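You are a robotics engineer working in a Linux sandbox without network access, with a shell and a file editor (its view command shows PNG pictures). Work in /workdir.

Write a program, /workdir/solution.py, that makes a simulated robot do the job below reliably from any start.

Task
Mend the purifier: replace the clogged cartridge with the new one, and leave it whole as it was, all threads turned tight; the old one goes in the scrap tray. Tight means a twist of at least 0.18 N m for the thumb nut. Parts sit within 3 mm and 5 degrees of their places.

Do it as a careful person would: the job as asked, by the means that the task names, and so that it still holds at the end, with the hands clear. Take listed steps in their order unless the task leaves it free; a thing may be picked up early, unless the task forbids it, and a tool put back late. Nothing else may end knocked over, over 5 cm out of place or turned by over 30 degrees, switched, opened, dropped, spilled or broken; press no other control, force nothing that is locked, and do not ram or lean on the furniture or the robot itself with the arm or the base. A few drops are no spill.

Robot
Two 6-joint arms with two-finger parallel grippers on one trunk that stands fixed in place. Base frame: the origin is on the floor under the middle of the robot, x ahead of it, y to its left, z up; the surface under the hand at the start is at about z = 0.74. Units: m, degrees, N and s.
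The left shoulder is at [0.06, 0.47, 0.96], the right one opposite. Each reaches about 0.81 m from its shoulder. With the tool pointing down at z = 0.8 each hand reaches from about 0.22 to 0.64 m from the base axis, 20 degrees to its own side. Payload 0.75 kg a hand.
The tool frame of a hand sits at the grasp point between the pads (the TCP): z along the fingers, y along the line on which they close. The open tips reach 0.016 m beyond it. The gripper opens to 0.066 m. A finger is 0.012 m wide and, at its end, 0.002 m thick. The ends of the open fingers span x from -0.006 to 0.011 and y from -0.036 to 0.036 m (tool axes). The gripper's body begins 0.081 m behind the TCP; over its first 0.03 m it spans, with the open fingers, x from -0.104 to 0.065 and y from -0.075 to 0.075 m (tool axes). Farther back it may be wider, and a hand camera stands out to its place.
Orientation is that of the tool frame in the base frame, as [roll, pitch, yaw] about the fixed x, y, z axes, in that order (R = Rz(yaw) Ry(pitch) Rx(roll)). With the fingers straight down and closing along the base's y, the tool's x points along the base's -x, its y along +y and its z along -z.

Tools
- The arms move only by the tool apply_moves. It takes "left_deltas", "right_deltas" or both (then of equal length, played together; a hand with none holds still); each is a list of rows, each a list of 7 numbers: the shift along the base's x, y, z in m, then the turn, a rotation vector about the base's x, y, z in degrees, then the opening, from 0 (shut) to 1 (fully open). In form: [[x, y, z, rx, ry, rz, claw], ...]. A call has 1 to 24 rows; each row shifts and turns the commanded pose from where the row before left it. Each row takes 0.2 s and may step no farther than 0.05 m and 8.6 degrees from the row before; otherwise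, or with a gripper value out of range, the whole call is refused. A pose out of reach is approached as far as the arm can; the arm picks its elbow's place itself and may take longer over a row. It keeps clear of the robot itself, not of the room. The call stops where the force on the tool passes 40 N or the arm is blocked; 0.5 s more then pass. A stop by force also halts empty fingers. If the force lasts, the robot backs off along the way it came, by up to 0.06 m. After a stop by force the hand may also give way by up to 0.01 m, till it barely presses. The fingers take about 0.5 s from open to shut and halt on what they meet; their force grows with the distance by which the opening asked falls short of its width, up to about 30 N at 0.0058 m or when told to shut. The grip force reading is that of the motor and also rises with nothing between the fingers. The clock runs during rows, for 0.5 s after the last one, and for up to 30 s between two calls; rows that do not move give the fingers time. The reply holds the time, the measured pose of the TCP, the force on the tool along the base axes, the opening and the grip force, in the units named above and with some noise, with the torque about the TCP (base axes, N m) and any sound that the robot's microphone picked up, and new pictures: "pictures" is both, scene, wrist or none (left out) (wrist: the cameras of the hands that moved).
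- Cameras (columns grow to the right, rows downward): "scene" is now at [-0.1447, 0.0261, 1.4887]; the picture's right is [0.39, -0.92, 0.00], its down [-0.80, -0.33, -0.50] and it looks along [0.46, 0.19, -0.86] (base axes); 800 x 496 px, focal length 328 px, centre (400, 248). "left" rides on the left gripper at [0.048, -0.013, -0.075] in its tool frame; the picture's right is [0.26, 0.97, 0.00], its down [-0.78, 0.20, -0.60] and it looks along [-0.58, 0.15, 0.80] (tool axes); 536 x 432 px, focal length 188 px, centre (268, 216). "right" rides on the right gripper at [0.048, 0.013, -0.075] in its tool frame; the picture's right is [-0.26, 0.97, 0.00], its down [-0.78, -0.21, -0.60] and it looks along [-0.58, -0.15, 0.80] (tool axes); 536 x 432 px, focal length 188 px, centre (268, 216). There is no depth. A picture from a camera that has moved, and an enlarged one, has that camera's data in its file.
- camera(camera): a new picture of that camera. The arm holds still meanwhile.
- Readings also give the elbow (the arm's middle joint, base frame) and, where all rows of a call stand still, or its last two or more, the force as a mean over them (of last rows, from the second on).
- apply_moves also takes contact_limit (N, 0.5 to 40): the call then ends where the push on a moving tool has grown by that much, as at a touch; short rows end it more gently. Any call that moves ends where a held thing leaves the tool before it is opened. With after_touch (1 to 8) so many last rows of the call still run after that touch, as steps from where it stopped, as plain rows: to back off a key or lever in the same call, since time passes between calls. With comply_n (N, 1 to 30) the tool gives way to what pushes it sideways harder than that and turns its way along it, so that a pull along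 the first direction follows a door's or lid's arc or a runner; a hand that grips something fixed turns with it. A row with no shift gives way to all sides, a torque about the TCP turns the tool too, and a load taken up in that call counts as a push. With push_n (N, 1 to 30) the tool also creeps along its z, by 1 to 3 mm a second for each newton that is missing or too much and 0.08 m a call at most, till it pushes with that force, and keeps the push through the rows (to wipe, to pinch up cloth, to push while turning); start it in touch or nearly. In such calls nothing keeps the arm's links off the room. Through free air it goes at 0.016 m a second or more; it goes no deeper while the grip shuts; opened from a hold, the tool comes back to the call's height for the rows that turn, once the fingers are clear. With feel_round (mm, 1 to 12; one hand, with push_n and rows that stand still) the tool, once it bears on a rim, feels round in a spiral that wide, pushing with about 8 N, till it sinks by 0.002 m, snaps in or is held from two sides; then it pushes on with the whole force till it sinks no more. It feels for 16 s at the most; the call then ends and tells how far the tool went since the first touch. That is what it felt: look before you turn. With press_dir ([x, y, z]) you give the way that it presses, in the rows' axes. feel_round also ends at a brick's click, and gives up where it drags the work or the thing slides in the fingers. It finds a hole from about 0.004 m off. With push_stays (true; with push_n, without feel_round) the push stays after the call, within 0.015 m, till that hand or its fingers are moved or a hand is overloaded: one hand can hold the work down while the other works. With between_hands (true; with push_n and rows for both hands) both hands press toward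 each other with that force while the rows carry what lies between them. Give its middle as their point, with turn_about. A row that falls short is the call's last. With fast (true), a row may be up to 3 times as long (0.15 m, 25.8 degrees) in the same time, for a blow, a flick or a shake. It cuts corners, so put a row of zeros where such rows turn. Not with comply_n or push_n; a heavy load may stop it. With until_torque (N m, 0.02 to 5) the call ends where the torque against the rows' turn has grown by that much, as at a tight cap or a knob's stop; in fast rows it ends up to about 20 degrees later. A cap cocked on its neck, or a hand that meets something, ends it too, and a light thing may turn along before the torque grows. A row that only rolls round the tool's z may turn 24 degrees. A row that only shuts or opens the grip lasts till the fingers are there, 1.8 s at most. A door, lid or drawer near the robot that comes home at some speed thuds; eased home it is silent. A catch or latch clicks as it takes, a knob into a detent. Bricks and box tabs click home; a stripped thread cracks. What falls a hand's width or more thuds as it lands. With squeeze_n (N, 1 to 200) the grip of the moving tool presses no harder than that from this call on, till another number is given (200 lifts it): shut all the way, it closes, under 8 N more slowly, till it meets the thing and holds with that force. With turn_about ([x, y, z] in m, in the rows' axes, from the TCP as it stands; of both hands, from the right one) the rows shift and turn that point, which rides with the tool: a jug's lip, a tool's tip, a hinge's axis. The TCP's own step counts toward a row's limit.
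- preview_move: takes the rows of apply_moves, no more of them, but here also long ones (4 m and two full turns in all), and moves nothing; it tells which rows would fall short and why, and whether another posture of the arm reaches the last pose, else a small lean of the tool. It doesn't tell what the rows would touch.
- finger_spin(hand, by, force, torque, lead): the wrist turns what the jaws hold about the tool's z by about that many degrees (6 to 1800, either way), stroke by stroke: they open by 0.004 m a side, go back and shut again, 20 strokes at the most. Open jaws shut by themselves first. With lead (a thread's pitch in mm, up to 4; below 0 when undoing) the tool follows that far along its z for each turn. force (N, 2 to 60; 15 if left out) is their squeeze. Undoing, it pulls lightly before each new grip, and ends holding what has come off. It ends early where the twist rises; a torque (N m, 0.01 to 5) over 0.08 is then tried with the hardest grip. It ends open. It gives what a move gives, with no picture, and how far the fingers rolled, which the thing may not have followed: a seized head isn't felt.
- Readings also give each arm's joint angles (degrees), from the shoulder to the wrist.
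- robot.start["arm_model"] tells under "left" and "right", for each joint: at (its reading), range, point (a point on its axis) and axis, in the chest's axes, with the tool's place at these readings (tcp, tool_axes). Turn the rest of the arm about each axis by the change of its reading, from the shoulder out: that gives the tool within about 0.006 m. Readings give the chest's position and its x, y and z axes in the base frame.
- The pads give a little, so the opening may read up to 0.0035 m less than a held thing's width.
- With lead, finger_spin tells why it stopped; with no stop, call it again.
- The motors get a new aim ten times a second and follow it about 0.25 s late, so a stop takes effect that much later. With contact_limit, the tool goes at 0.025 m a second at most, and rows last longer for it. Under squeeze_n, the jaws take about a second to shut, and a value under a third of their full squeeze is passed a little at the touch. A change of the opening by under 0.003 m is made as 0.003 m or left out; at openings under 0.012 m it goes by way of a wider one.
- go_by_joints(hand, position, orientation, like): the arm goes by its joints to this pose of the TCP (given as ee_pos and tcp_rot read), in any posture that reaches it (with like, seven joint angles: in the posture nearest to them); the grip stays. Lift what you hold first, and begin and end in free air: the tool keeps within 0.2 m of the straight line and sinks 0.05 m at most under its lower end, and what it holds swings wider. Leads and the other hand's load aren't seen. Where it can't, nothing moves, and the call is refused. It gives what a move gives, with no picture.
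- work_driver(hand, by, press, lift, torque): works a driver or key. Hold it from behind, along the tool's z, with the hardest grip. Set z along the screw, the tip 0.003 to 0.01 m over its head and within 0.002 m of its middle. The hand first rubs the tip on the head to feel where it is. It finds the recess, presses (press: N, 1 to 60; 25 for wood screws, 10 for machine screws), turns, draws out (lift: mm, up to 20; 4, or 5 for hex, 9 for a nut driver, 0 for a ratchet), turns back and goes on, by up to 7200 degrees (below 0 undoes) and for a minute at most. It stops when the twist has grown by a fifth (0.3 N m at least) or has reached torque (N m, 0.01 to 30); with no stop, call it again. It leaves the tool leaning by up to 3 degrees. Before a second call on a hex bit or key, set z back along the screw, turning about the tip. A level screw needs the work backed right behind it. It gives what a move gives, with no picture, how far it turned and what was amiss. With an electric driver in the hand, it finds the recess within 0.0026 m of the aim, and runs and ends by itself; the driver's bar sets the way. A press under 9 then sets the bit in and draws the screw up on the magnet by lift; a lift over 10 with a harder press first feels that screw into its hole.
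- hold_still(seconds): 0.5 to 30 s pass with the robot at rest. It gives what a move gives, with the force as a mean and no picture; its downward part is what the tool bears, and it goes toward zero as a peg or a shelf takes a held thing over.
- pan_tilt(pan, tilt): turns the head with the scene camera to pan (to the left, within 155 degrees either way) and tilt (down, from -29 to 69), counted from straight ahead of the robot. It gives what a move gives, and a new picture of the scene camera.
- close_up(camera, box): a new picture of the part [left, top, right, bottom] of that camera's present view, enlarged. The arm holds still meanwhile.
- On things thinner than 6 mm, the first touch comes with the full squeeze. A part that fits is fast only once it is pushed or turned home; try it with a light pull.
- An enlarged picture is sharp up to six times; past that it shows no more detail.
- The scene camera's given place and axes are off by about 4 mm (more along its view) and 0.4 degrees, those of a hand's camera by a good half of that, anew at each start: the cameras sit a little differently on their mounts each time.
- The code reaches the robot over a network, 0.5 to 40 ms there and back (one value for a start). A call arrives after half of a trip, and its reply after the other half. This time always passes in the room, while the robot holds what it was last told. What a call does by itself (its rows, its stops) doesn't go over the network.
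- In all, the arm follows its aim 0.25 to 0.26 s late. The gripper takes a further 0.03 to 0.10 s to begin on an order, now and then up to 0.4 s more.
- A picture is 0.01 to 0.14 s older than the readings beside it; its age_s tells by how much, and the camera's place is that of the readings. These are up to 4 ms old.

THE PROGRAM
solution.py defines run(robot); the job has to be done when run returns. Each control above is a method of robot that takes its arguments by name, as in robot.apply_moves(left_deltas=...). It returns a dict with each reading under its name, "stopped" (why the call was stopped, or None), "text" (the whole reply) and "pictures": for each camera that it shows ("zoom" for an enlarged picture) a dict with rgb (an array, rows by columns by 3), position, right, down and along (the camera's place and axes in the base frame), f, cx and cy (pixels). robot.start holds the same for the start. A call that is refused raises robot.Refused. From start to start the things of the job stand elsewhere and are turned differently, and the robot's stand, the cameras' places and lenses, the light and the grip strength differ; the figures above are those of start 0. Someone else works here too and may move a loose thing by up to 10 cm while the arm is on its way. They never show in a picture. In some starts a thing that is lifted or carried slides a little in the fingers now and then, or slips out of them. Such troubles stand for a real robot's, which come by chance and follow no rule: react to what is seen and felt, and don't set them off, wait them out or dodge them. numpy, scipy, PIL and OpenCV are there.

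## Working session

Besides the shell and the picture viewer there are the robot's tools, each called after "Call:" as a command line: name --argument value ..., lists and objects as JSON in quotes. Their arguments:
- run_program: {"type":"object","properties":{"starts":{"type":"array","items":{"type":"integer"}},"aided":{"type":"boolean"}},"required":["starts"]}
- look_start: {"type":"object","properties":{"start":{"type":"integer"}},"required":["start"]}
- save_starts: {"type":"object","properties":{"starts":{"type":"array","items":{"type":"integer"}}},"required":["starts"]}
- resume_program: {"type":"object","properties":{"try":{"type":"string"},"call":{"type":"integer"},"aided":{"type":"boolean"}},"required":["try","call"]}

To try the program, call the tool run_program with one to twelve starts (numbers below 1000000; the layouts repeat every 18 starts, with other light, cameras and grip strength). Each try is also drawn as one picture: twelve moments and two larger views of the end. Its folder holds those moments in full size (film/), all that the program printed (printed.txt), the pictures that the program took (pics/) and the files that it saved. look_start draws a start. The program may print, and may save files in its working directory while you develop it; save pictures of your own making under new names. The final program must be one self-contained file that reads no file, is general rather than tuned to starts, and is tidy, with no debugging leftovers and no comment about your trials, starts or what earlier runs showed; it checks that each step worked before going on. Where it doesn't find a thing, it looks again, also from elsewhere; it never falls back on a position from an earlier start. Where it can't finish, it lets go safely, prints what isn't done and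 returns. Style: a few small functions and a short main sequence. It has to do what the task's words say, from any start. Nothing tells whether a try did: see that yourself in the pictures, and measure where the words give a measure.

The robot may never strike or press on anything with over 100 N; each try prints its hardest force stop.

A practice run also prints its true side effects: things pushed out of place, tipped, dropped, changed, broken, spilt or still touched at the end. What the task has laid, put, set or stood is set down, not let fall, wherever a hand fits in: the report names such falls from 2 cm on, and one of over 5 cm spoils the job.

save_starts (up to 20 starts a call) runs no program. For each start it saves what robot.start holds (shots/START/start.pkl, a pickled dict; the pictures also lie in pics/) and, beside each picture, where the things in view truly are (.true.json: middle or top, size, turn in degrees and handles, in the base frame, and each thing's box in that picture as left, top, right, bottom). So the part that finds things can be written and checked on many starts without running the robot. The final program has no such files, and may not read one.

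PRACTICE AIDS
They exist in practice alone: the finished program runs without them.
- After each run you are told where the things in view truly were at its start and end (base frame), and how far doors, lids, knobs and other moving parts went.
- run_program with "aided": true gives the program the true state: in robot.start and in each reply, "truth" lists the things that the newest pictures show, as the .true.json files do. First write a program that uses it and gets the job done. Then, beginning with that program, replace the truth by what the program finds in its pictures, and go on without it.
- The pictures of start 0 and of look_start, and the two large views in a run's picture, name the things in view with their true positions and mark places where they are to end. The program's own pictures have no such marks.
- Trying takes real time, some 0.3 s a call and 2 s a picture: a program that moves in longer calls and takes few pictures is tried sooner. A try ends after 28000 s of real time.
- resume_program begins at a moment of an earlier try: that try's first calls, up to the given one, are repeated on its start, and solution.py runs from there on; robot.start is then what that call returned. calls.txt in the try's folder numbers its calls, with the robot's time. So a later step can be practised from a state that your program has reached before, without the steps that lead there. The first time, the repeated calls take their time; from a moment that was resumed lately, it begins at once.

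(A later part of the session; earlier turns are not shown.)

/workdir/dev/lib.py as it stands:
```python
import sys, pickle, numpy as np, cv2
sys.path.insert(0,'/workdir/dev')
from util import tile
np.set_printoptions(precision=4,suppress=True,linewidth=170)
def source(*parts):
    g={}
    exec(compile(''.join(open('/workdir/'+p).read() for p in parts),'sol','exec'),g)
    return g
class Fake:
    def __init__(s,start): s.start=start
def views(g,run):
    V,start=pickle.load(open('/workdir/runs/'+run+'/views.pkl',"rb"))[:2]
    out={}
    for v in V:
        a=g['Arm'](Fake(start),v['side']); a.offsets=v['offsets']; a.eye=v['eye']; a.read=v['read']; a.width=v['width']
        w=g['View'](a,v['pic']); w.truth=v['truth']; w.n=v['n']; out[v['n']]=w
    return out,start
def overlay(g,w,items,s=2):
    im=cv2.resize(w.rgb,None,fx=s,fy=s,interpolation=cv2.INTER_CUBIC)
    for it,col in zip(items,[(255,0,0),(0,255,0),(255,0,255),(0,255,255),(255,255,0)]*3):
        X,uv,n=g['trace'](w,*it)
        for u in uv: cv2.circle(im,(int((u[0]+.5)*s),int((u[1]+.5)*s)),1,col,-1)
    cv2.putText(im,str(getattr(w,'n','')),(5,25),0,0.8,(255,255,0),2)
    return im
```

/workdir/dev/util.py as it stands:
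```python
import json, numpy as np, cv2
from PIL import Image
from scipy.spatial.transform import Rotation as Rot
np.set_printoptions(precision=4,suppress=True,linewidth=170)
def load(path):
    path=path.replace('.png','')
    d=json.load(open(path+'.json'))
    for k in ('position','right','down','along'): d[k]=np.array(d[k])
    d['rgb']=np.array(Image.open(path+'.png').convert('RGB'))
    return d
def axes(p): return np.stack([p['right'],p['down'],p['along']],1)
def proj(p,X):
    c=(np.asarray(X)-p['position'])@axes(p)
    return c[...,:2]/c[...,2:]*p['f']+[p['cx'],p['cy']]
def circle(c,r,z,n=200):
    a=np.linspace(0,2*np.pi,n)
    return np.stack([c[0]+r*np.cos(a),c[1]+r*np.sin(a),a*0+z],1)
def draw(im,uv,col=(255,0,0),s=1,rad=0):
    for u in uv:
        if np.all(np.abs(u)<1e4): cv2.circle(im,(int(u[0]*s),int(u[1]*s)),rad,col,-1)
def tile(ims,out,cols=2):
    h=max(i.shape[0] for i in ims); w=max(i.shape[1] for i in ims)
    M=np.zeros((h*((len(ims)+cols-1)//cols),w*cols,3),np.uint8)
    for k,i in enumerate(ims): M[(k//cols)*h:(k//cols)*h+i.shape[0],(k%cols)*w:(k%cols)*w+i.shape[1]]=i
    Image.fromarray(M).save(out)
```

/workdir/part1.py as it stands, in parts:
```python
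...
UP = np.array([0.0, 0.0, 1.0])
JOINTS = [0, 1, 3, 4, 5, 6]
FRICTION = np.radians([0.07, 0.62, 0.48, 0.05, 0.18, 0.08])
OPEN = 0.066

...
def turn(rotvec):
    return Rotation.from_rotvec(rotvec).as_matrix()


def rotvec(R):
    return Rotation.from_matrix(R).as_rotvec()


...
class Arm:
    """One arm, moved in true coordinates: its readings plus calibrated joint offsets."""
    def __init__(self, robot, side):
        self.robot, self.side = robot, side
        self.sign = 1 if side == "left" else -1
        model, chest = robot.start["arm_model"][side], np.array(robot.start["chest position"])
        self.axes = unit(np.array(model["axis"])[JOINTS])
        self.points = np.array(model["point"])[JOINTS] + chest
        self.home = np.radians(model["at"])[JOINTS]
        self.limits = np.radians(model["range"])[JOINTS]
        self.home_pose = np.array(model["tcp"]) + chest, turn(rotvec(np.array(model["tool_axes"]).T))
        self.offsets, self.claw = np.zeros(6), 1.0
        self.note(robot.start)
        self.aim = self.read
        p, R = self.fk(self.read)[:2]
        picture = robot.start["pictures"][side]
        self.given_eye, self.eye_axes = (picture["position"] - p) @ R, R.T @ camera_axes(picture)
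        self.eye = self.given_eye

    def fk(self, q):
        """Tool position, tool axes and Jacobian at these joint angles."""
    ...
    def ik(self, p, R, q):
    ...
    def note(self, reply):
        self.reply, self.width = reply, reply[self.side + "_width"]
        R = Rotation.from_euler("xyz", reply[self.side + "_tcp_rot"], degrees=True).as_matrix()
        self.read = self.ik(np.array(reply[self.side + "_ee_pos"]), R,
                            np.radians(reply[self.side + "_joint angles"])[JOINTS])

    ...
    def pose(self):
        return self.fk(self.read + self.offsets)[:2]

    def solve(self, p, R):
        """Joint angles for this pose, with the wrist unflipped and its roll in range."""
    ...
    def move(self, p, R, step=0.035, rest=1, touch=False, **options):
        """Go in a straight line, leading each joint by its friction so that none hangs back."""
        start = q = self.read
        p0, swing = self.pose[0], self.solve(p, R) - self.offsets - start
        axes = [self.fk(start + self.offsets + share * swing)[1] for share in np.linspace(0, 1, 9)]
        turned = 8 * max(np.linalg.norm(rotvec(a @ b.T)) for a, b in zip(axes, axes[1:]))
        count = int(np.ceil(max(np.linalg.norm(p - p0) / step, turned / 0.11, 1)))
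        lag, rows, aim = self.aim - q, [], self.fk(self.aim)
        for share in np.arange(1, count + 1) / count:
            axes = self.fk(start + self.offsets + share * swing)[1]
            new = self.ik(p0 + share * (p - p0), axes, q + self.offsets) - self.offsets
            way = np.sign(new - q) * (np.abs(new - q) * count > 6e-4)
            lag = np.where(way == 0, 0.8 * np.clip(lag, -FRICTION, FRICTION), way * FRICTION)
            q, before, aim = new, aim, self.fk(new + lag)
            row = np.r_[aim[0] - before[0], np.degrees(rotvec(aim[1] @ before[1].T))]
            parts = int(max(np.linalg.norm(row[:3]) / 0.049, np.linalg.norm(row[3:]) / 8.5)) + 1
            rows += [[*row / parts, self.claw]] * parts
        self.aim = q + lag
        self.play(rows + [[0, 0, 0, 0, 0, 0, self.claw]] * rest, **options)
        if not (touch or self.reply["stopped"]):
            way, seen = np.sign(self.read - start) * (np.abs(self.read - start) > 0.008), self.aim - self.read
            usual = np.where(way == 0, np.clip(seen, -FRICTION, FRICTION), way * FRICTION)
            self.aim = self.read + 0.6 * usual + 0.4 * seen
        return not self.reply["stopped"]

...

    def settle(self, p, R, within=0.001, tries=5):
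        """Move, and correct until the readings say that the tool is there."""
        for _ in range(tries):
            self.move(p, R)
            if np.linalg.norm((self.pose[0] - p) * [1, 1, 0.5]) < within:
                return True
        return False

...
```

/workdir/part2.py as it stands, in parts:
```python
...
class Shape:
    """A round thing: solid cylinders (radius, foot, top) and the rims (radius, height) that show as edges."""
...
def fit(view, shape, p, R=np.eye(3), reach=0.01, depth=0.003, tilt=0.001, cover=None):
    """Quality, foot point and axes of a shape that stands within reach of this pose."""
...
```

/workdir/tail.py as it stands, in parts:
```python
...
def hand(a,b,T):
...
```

View /workdir/pics/a.png

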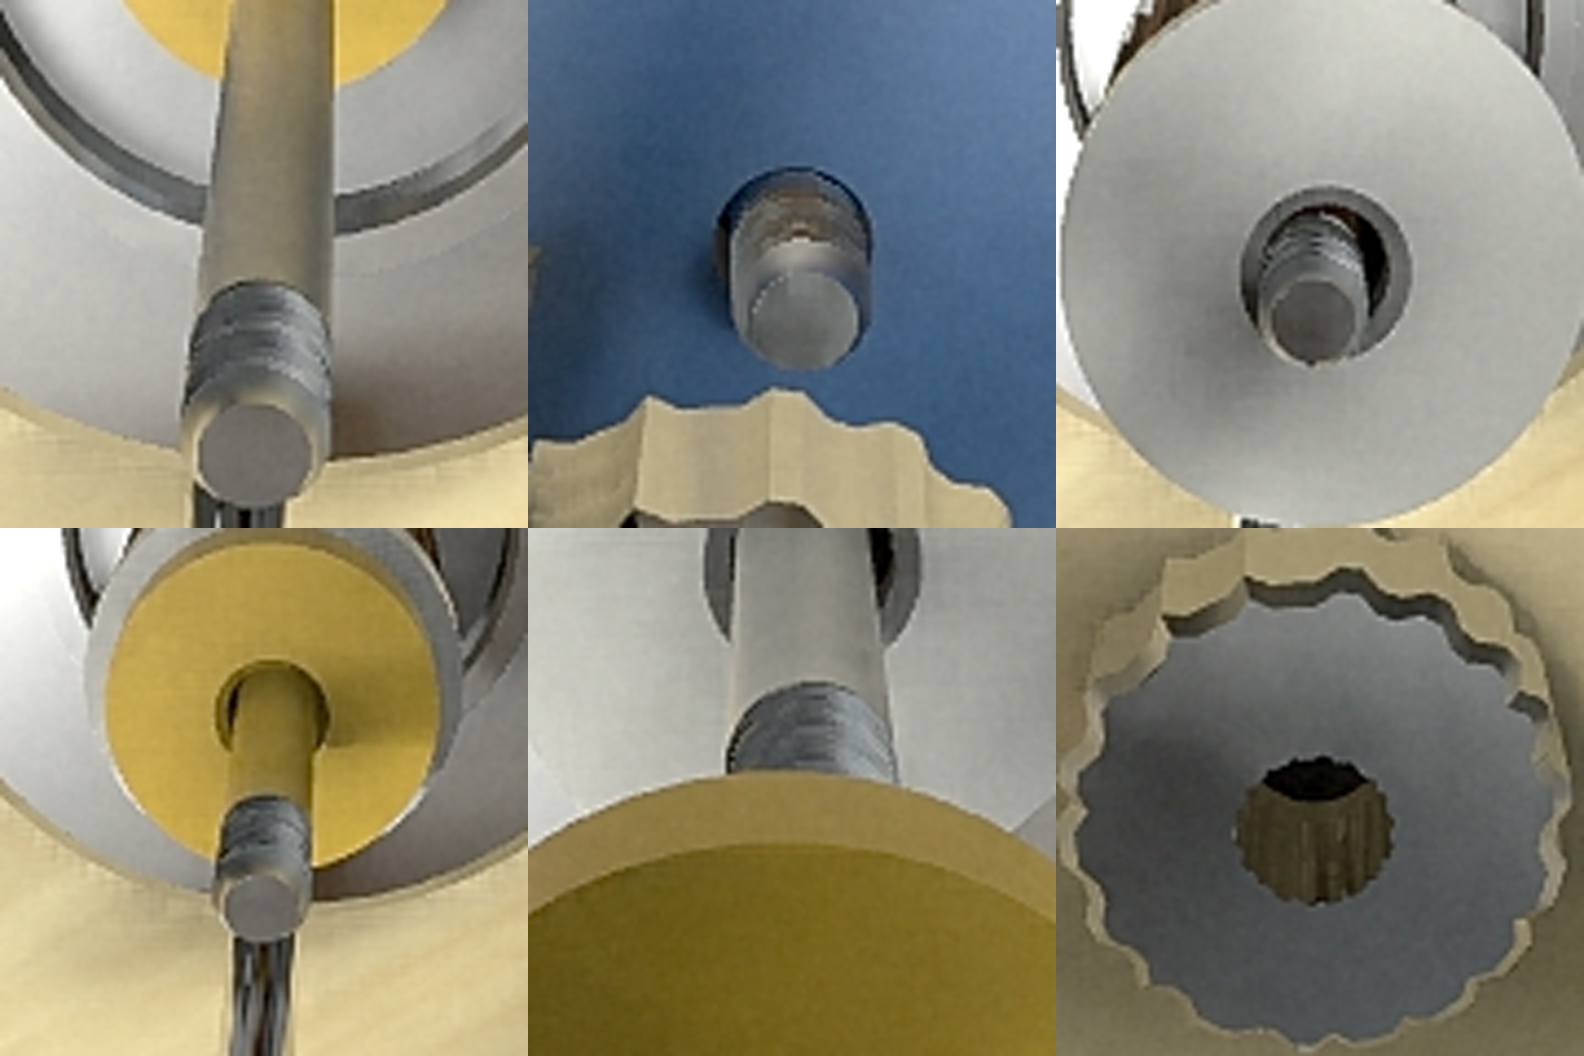

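```bash
cd /workdir; cat > dev/t27.py <<'E'
from lib import *
g=source('part1.py','part2.py'); globals().update(g)
for run,lo,hi,side in (('008_start7',1,61,'left'),('008_start7',63,199,'left'),('008_start1',1,26,'left'),('008_start1',1,31,'right')):
    V,start,tape=pickle.load(open(f'/workdir/runs/{run}/views.pkl','rb'))
    a=Arm(Fake(start),side); p0,R0=a.fk(a.read)[:2]; prev=a.read
    D=[];dp=np.zeros(3);dR=np.eye(3)
    for n,(name,kw,r) in enumerate(tape):
        if side+'_deltas' not in kw or n>hi: continue
        a.note(r); way=np.sign(a.read-prev)*(np.abs(a.read-prev)>.01); prev=a.read
        if n<lo: p0,R0=a.fk(a.read)[:2]; continue
        for row in kw[side+'_deltas']: dp=dp+row[:3]; dR=turn(np.radians(row[3:6]))@dR
        D.append((n,dp,dR,a.read,np.abs(r[side+'_wrist_force'][2])<4.5 and (r[side+'_grasp_force']<5 or n>85),way))
    def lags(x):
        p,R=p0+x[:3],turn(x[3:6])@R0; out=[]
        for n,dp,dR,q,free,way in D:
            pp,RR,J=a.fk(q); out.append(np.linalg.solve(J,np.r_[p+dp-pp,rotvec(dR@R@RR.T)]))
        return np.array(out)
    free=np.array([d[4] for d in D]); W=np.array([d[5] for d in D])
    def res(x):
        s=np.array([0,x[6],x[7],0,x[8],0]); e=lags(x)-s-W*FRICTION
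        return np.r_[(e/np.where(W==0,FRICTION+.002,.002))[free].ravel(),x[:3]/.01]
    r=least_squares(res,np.zeros(9),x_scale=.01,loss='soft_l1'); x=r.x
    print(run,side,len(D),'cost',round(r.cost),'p0',x[:3]*1000,'cmd euler',Rotation.from_matrix(turn(x[3:6])@R0).as_euler('xyz',degrees=True).round(2),'read',Rotation.from_matrix(R0).as_euler('xyz',degrees=True).round(2),'sag',np.degrees(x[6:]).round(2),np.degrees(x[6:].sum()).round(2))
    L=np.degrees(lags(x))
    for j in range(6): print('   ',j,[(int(((W[:,j]==w)&free).sum()),L[(W[:,j]==w)&free,j].mean().round(2),L[(W[:,j]==w)&free,j].std().round(2)) for w in(-1,1) if ((W[:,j]==w)&free).any()])
E
cd dev; python3 t27.py 2>&1 | sed 's/np.float64//g'
```

```text
008_start7 left 52 cost 82 p0 [-1.6377  2.9166 -1.1631] cmd euler [-179.76    0.07  179.78] read [179.4  -0.6 179.8] sag [-1.48  1.52 -1.6 ] -1.56
    0 [(3, (-0.04), (0.1)), (4, (-0.1), (0.11))]
    1 [(1, (-2.39), (0.0)), (6, (-0.77), (0.12))]
    2 [(3, (1.17), (0.14)), (7, (1.91), (0.17))]
    3 [(6, (0.1), (0.11)), (1, (-0.09), (0.0))]
    4 [(8, (-1.75), (0.14)), (2, (-1.39), (0.13))]
    5 [(9, (-0.3), (0.22)), (3, (0.07), (0.08))]
008_start7 left 105 cost 301 p0 [ 1.1412 -4.4207 11.3625] cmd euler [176.47  -1.75 131.64] read [176.3  -3.7 131.9] sag [-0.9  -0.75  0.22] -1.43
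    0 [(8, (-0.07), (0.11)), (8, (0.02), (0.1))]
    1 [(23, (-1.63), (0.39)), (30, (-0.28), (0.15))]
    2 [(33, (-1.2), (0.27)), (25, (-0.27), (0.15))]
    3 [(9, (-0.0), (0.11)), (13, (0.08), (0.12))]
    4 [(32, (0.06), (0.18)), (27, (0.38), (0.25))]
    5 [(18, (-0.1), (0.26)), (9, (0.08), (0.23))]
008_start1 left 17 cost 31 p0 [ 2.346  -1.4605  6.6901] cmd euler [-179.8     0.14  179.94] read [179.3  -0.6 179.9] sag [-0.5  -1.05  0.25] -1.29
    0 [(3, (-0.05), (0.1)), (3, (-0.05), (0.2))]
    1 [(2, (-1.25), (0.1)), (5, (0.16), (0.08))]
    2 [(2, (-1.45), (0.05)), (5, (-0.67), (0.23))]
    3 [(2, (-0.04), (0.14)), (1, (-0.05), (0.0))]
    4 [(7, (0.11), (0.18)), (2, (0.29), (0.08))]
    5 [(4, (-0.14), (0.17)), (2, (0.1), (0.03))]
008_start1 right 4 cost 14 p0 [-3.0179 -1.0993  8.5366] cmd euler [ 179.94    0.02 -179.67] read [-179.5   -0.6 -179.7] sag [-0.92 -0.03  0.68] -0.27
    0 [(2, (-0.06), (0.0)), (1, (-0.04), (0.0))]
    1 [(1, (-1.38), (0.0)), (2, (-0.81), (0.54))]
    2 [(1, (-0.35), (0.0)), (2, (0.34), (0.1))]
    3 [(2, (0.13), (0.09))]
    4 [(3, (0.52), (0.06))]
    5 [(3, (-0.07), (0.05))]
```

```bash
cd /workdir
python3 - <<'E'
s=open('part1.py').read()
s=s.replace('''FRICTION = np.radians([0.07, 0.62, 0.48, 0.05, 0.18, 0.08])
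''','''FRICTION = np.radians([0.06, 0.62, 0.45, 0.05, 0.16, 0.08])
SAG = np.radians([0.0, -0.8, -0.85, 0.0, 0.22, 0.0])
''')
s=s.replace("        self.aim = self.read\n        p, R","        self.aim, self.sag = self.read + SAG, SAG\n        p, R")
s=s.replace("lag, rows, aim = self.aim - q, [], self.fk(self.aim)","lag, rows, aim = self.aim - self.sag - q, [], self.fk(self.aim)")
s=s.replace("q, before, aim = new, aim, self.fk(new + lag)","q, before, aim = new, aim, self.fk(new + lag + self.sag)")
a=s.index("        self.aim = q + lag\n"); b=s.index("    def settle(")
s=s[:a]+'''        self.aim = q + lag + self.sag
        if self.play(rows + [[0, 0, 0, 0, 0, 0, self.claw]] * rest, **options) and not touch:
            self.learn(np.sign(self.read - start) * (np.abs(self.read - start) > 0.008))
        return not self.reply["stopped"]

    def learn(self, way):
        """After a move through free air, explain how far the joints trail: by sag, or by a misjudged command."""
        seen = self.aim - self.sag - self.read
        error = 0.6 * (seen - np.where(way == 0, np.clip(seen, -FRICTION, FRICTION), way * FRICTION))
        self.sag, self.aim = self.sag + error * (SAG != 0), self.aim - error * (SAG == 0)

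    def roll(self, degrees, step=23.0, **options):
        """Turn the last joint alone, anticlockwise as seen from behind the hand."""
        count = int(abs(degrees) / step) + 1
        row = [0, 0, 0, *(-self.fk(self.aim)[1][:, 2] * degrees / count), self.claw]
        self.aim = self.aim + np.radians([0, 0, 0, 0, 0, self.sign * degrees])
        return self.play([row] * count, **options)

    def play(self, rows, **options):
        for first in range(0, len(rows), 24):
            some = np.array(rows[first:first + 24], float).tolist()
            self.note(self.robot.apply_moves(**{self.side + "_deltas": some}, **options))
            if self.reply["stopped"]:
                p, R = self.fk(self.read)[:2]
                on_line = "line" in self.reply["stopped"]
                self.aim = self.ik(p, self.fk(self.aim)[1], self.read) if on_line else self.read
                return False
        return True

'''+s[b:]
s=s.replace("np.linalg.norm((self.pose[0] - p) * [1, 1, 0.5]) < within","np.linalg.norm((self.pose[0] - p) @ R * [1, 1, 0.35]) < within")
open('part1.py','w').write(s)
E
cat > dev/t28.py <<'E'
from lib import *
g=source('part1.py','part2.py'); globals().update(g)
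V,start=views(g,'008_start7')
NUT=Shape([(8.5,0,5),(13.5,5,15)],[(13.6,14),(12.7,15),(4,15),(13.6,5)],[(13.7,5,14)])
HOUSING=Shape([(29,0,108.5),(27.5,108,110)],[(29,100),(29,108.5),(27.5,110),(4.75,110),(29,0)],[(29,0,108.5)])
BLOCK=Shape([(20,0,22)],[(20,22),(20,0),(4.75,20.5),(6.25,22)],[(20,0,22)])
RING=Shape([(17,0,8)],[(17,8),(17,0),(6.25,8)])
CART=Shape([(20,0,4),(19,4,56),(20,56,60)],[(20,60),(20,56),(20,0),(6.25,60)],[(19,4,56)])
T=lambda x,y,z=.741:np.array([x,y,z])
ims=[]
for n,S,p in ((97,NUT,T(.275,.203)),(119,HOUSING,T(.273,.31)),(139,BLOCK,T(.366,.209)),(158,RING,T(.366,.209,.763)),(177,CART,T(.372,.314)),
   (90,NUT,.02),(112,HOUSING,.1045),(132,BLOCK,.0195),(151,RING,.018),(170,CART,.0555),(193,CART,.055),(87,NUT,.02)):
    w=V[n]
    if np.isscalar(p): p=w.tcp-UP*p
    q,p,Q=fit(w,S,p,reach=.01,tilt=.03); print(n,round(q,2),p,p-w.tcp,Q[:,2])
    ims.append(overlay(g,w,[(S,p,Q)],1))
tile(ims,'/workdir/pics/a.png',3)
E
cd dev; python3 t28.py
```

```text
97 0.63 [0.2768 0.203  0.7423] [ 0.0073  0.0032 -0.066 ] [ 0.0169 -0.0026  0.9999]
119 0.76 [0.2763 0.3109 0.7419] [-0.0051  0.0016 -0.1517] [-0.0071 -0.0065  1.    ]
139 0.87 [0.3675 0.2088 0.742 ] [-0.0027 -0.0017 -0.0679] [-0.0112 -0.0013  0.9999]
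158 0.72 [0.3666 0.2079 0.7649] [-0.0024 -0.002  -0.0643] [0.0033 0.0017 1.    ]
177 0.73 [0.3717 0.3139 0.7425] [-0.0084 -0.0012 -0.1029] [-0.0119 -0.0083  0.9999]
90 0.51 [0.4099 0.0704 0.9289] [ 0.0056 -0.0052 -0.0216] [-0.0009 -0.0267  0.9996]
112 0.83 [0.3979 0.0786 0.893 ] [-0.0022  0.0028 -0.1044] [ 0.0027 -0.0027  1.    ]
132 0.42 [0.3972 0.079  0.8978] [-0.0018  0.0026 -0.0193] [-0.0032  0.002   1.    ]
151 0.72 [0.3994 0.0778 0.8989] [-0.0016  0.0021 -0.0161] [-0.0184  0.0133  0.9997]
170 0.36 [0.3977 0.0788 0.8941] [-0.0028  0.0038 -0.0553] [ 0.0151 -0.0075  0.9999]
193 0.55 [0.3989 0.0756 0.8931] [ 0.0003 -0.0015 -0.0547] [0.0007 0.0306 0.9995]
87 0.53 [0.3995 0.0839 0.9229] [-0.0039  0.007  -0.0199] [ 0.0189 -0.0116  0.9998]
```

View /workdir/pics/a.png

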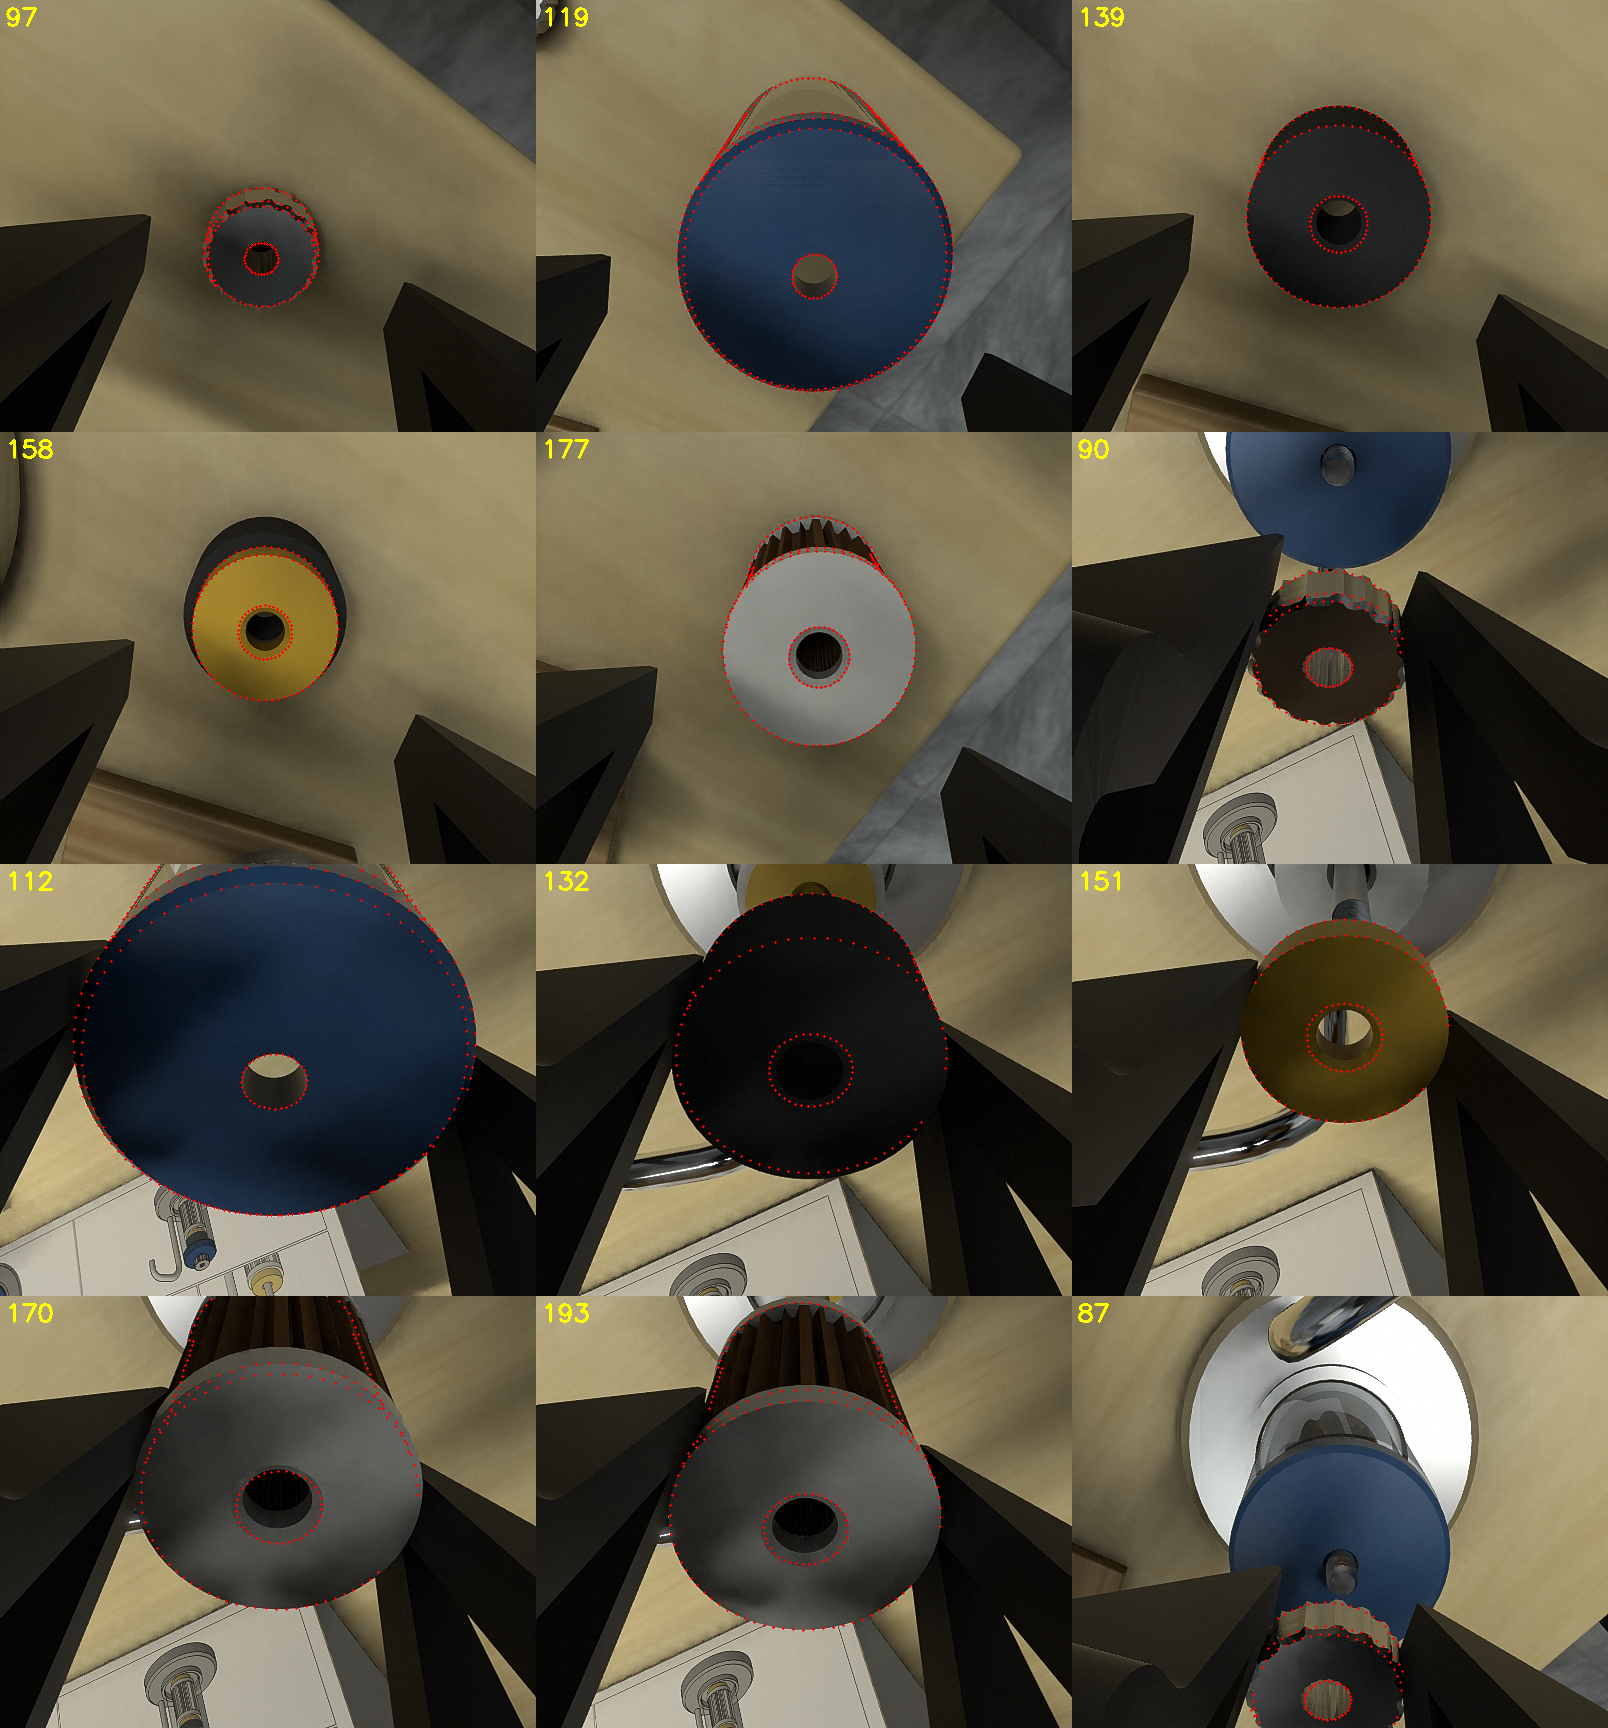

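```bash
cd /workdir && ls && cat part1.py
```

```text
dev
harness.py
mont.py
out.txt
part1.py
part2.py
pics
runs
shots
solution.py
start0
tail.py
"""Replace the clogged cartridge of a water purifier, guided by the hand cameras."""
import cv2
import numpy as np
from scipy import ndimage
from scipy.optimize import least_squares
from scipy.spatial import ConvexHull
from scipy.spatial.transform import Rotation

UP = np.array([0.0, 0.0, 1.0])
JOINTS = [0, 1, 3, 4, 5, 6]
FRICTION = np.radians([0.06, 0.62, 0.45, 0.05, 0.16, 0.08])
SAG = np.radians([0.0, -0.8, -0.85, 0.0, 0.22, 0.0])
OPEN = 0.066


def unit(v):
    return v / np.linalg.norm(v, axis=-1, keepdims=True)


def turn(rotvec):
    return Rotation.from_rotvec(rotvec).as_matrix()


def rotvec(R):
    return Rotation.from_matrix(R).as_rotvec()


def tool_axes(heading, lean=0.0):
    """Fingers down, camera behind them as seen along the heading, tips leaning forward."""
    return Rotation.from_euler("yz", [-lean, heading]).as_matrix() @ np.diag([-1.0, 1.0, -1.0])


def camera_axes(picture):
    return turn(rotvec(np.stack([picture["right"], picture["down"], picture["along"]], 1)))


class Arm:
    """One arm, moved in true coordinates: its readings plus calibrated joint offsets."""

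    def __init__(self, robot, side):
        self.robot, self.side = robot, side
        self.sign = 1 if side == "left" else -1
        model, chest = robot.start["arm_model"][side], np.array(robot.start["chest position"])
        self.axes = unit(np.array(model["axis"])[JOINTS])
        self.points = np.array(model["point"])[JOINTS] + chest
        self.home = np.radians(model["at"])[JOINTS]
        self.limits = np.radians(model["range"])[JOINTS]
        self.home_pose = np.array(model["tcp"]) + chest, turn(rotvec(np.array(model["tool_axes"]).T))
        self.offsets, self.claw = np.zeros(6), 1.0
        self.note(robot.start)
        self.aim, self.sag = self.read + SAG, SAG
        p, R = self.fk(self.read)[:2]
        picture = robot.start["pictures"][side]
        self.given_eye, self.eye_axes = (picture["position"] - p) @ R, R.T @ camera_axes(picture)
        self.eye = self.given_eye

    def fk(self, q):
        """Tool position, tool axes and Jacobian at these joint angles."""
        R, t, axes, points = np.eye(3), np.zeros(3), [], []
        for axis, point, r in zip(self.axes, self.points, turn(self.axes * (q - self.home)[:, None])):
            axes.append(R @ axis)
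            points.append(R @ point + t)
            R, t = R @ r, t + R @ (point - r @ point)
        p = R @ self.home_pose[0] + t
        return p, R @ self.home_pose[1], np.r_[np.cross(axes, p - np.array(points)).T, np.transpose(axes)]

    def ik(self, p, R, q):
        for _ in range(40):
            here, axes, J = self.fk(q)
            step = np.linalg.solve(J.T @ J + 2e-5 * np.eye(6), J.T @ np.r_[p - here, rotvec(R @ axes.T)])
            q = q + step / max(1.0, np.abs(step).max() / 0.3)
            q[2] = max(q[2], np.radians(6))
            if np.abs(step).max() < 1e-5:
                break
        return q

    def note(self, reply):
        self.reply, self.width = reply, reply[self.side + "_width"]
        R = Rotation.from_euler("xyz", reply[self.side + "_tcp_rot"], degrees=True).as_matrix()
        self.read = self.ik(np.array(reply[self.side + "_ee_pos"]), R,
                            np.radians(reply[self.side + "_joint angles"])[JOINTS])

    @property
    def pose(self):
        return self.fk(self.read + self.offsets)[:2]

    def solve(self, p, R):
        """Joint angles for this pose, with the wrist unflipped and its roll in range."""
        out = p - 0.2 * R[:, 2] - self.points[1]
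        q = np.array([-self.sign * np.arctan2(out[1], out[0]), 0.3, 1.4, 0.0, 1.4, 0.0])
        axes = self.fk(q)[1]
        if R[2, 2] > -0.5:
            q[3] = 1.6
            axes = self.fk(q)[1]
        q[5] = -self.sign * np.arctan2(R[:, 0] @ axes[:, 1], R[:, 0] @ axes[:, 0])
        q = self.ik(p, R, q)
        q[5] = (q[5] + np.pi) % (2 * np.pi) - np.pi
        return q

    def move(self, p, R, step=0.035, rest=1, touch=False, **options):
        """Go in a straight line, leading each joint by its friction so that none hangs back."""
        start = q = self.read
        p0, swing = self.pose[0], self.solve(p, R) - self.offsets - start
        axes = [self.fk(start + self.offsets + share * swing)[1] for share in np.linspace(0, 1, 9)]
        turned = 8 * max(np.linalg.norm(rotvec(a @ b.T)) for a, b in zip(axes, axes[1:]))
        count = int(np.ceil(max(np.linalg.norm(p - p0) / step, turned / 0.11, 1)))
        lag, rows, aim = self.aim - self.sag - q, [], self.fk(self.aim)
        for share in np.arange(1, count + 1) / count:
            axes = self.fk(start + self.offsets + share * swing)[1]
            new = self.ik(p0 + share * (p - p0), axes, q + self.offsets) - self.offsets
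            way = np.sign(new - q) * (np.abs(new - q) * count > 6e-4)
            lag = np.where(way == 0, 0.8 * np.clip(lag, -FRICTION, FRICTION), way * FRICTION)
            q, before, aim = new, aim, self.fk(new + lag + self.sag)
            row = np.r_[aim[0] - before[0], np.degrees(rotvec(aim[1] @ before[1].T))]
            parts = int(max(np.linalg.norm(row[:3]) / 0.049, np.linalg.norm(row[3:]) / 8.5)) + 1
            rows += [[*row / parts, self.claw]] * parts
        self.aim = q + lag + self.sag
        if self.play(rows + [[0, 0, 0, 0, 0, 0, self.claw]] * rest, **options) and not touch:
            self.learn(np.sign(self.read - start) * (np.abs(self.read - start) > 0.008))
        return not self.reply["stopped"]

    def learn(self, way):
        """After a move through free air, explain how far the joints trail: by sag, or by a misjudged command."""
        seen = self.aim - self.sag - self.read
        error = 0.6 * (seen - np.where(way == 0, np.clip(seen, -FRICTION, FRICTION), way * FRICTION))
        self.sag, self.aim = self.sag + error * (SAG != 0), self.aim - error * (SAG == 0)

    def roll(self, degrees, step=23.0, **options):
        """Turn the last joint alone, anticlockwise as seen from behind the hand."""
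        count = int(abs(degrees) / step) + 1
        row = [0, 0, 0, *(-self.fk(self.aim)[1][:, 2] * degrees / count), self.claw]
        self.aim = self.aim + np.radians([0, 0, 0, 0, 0, self.sign * degrees])
        return self.play([row] * count, **options)

    def play(self, rows, **options):
        for first in range(0, len(rows), 24):
            some = np.array(rows[first:first + 24], float).tolist()
            self.note(self.robot.apply_moves(**{self.side + "_deltas": some}, **options))
            if self.reply["stopped"]:
                p, R = self.fk(self.read)[:2]
                on_line = "line" in self.reply["stopped"]
                self.aim = self.ik(p, self.fk(self.aim)[1], self.read) if on_line else self.read
                return False
        return True

    def settle(self, p, R, within=0.001, tries=5):
        """Move, and correct until the readings say that the tool is there."""
        for _ in range(tries):
            self.move(p, R)
            if np.linalg.norm((self.pose[0] - p) @ R * [1, 1, 0.35]) < within:
                return True
        return False

    def grip(self, width, **options):
        self.claw = float(np.clip(width / OPEN, 0, 1))
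        self.play([[0, 0, 0, 0, 0, 0, self.claw]], **options)

    def look(self, at=None, zoom=2.0):
        """A picture of the hand camera, enlarged about these points if there are any."""
        if at is None:
            return View(self, self.robot.camera(camera=self.side)["pictures"][self.side])
        whole = self.robot.start["pictures"][self.side]
        p, R = self.pose
        seen = (np.atleast_2d(at) - p - R @ self.eye) @ R @ self.eye_axes
        uv = seen[:, :2] / seen[:, 2:] * whole["f"] + [whole["cx"], whole["cy"]]
        size = np.array(whole["rgb"].shape[1::-1])
        half = size / zoom / 2
        middle = np.clip((uv.min(0) + uv.max(0)) / 2, half, size - half)
        box = np.r_[middle - half, middle + half].round().astype(int).tolist()
        return View(self, self.robot.close_up(camera=self.side, box=box)["pictures"]["zoom"])
```

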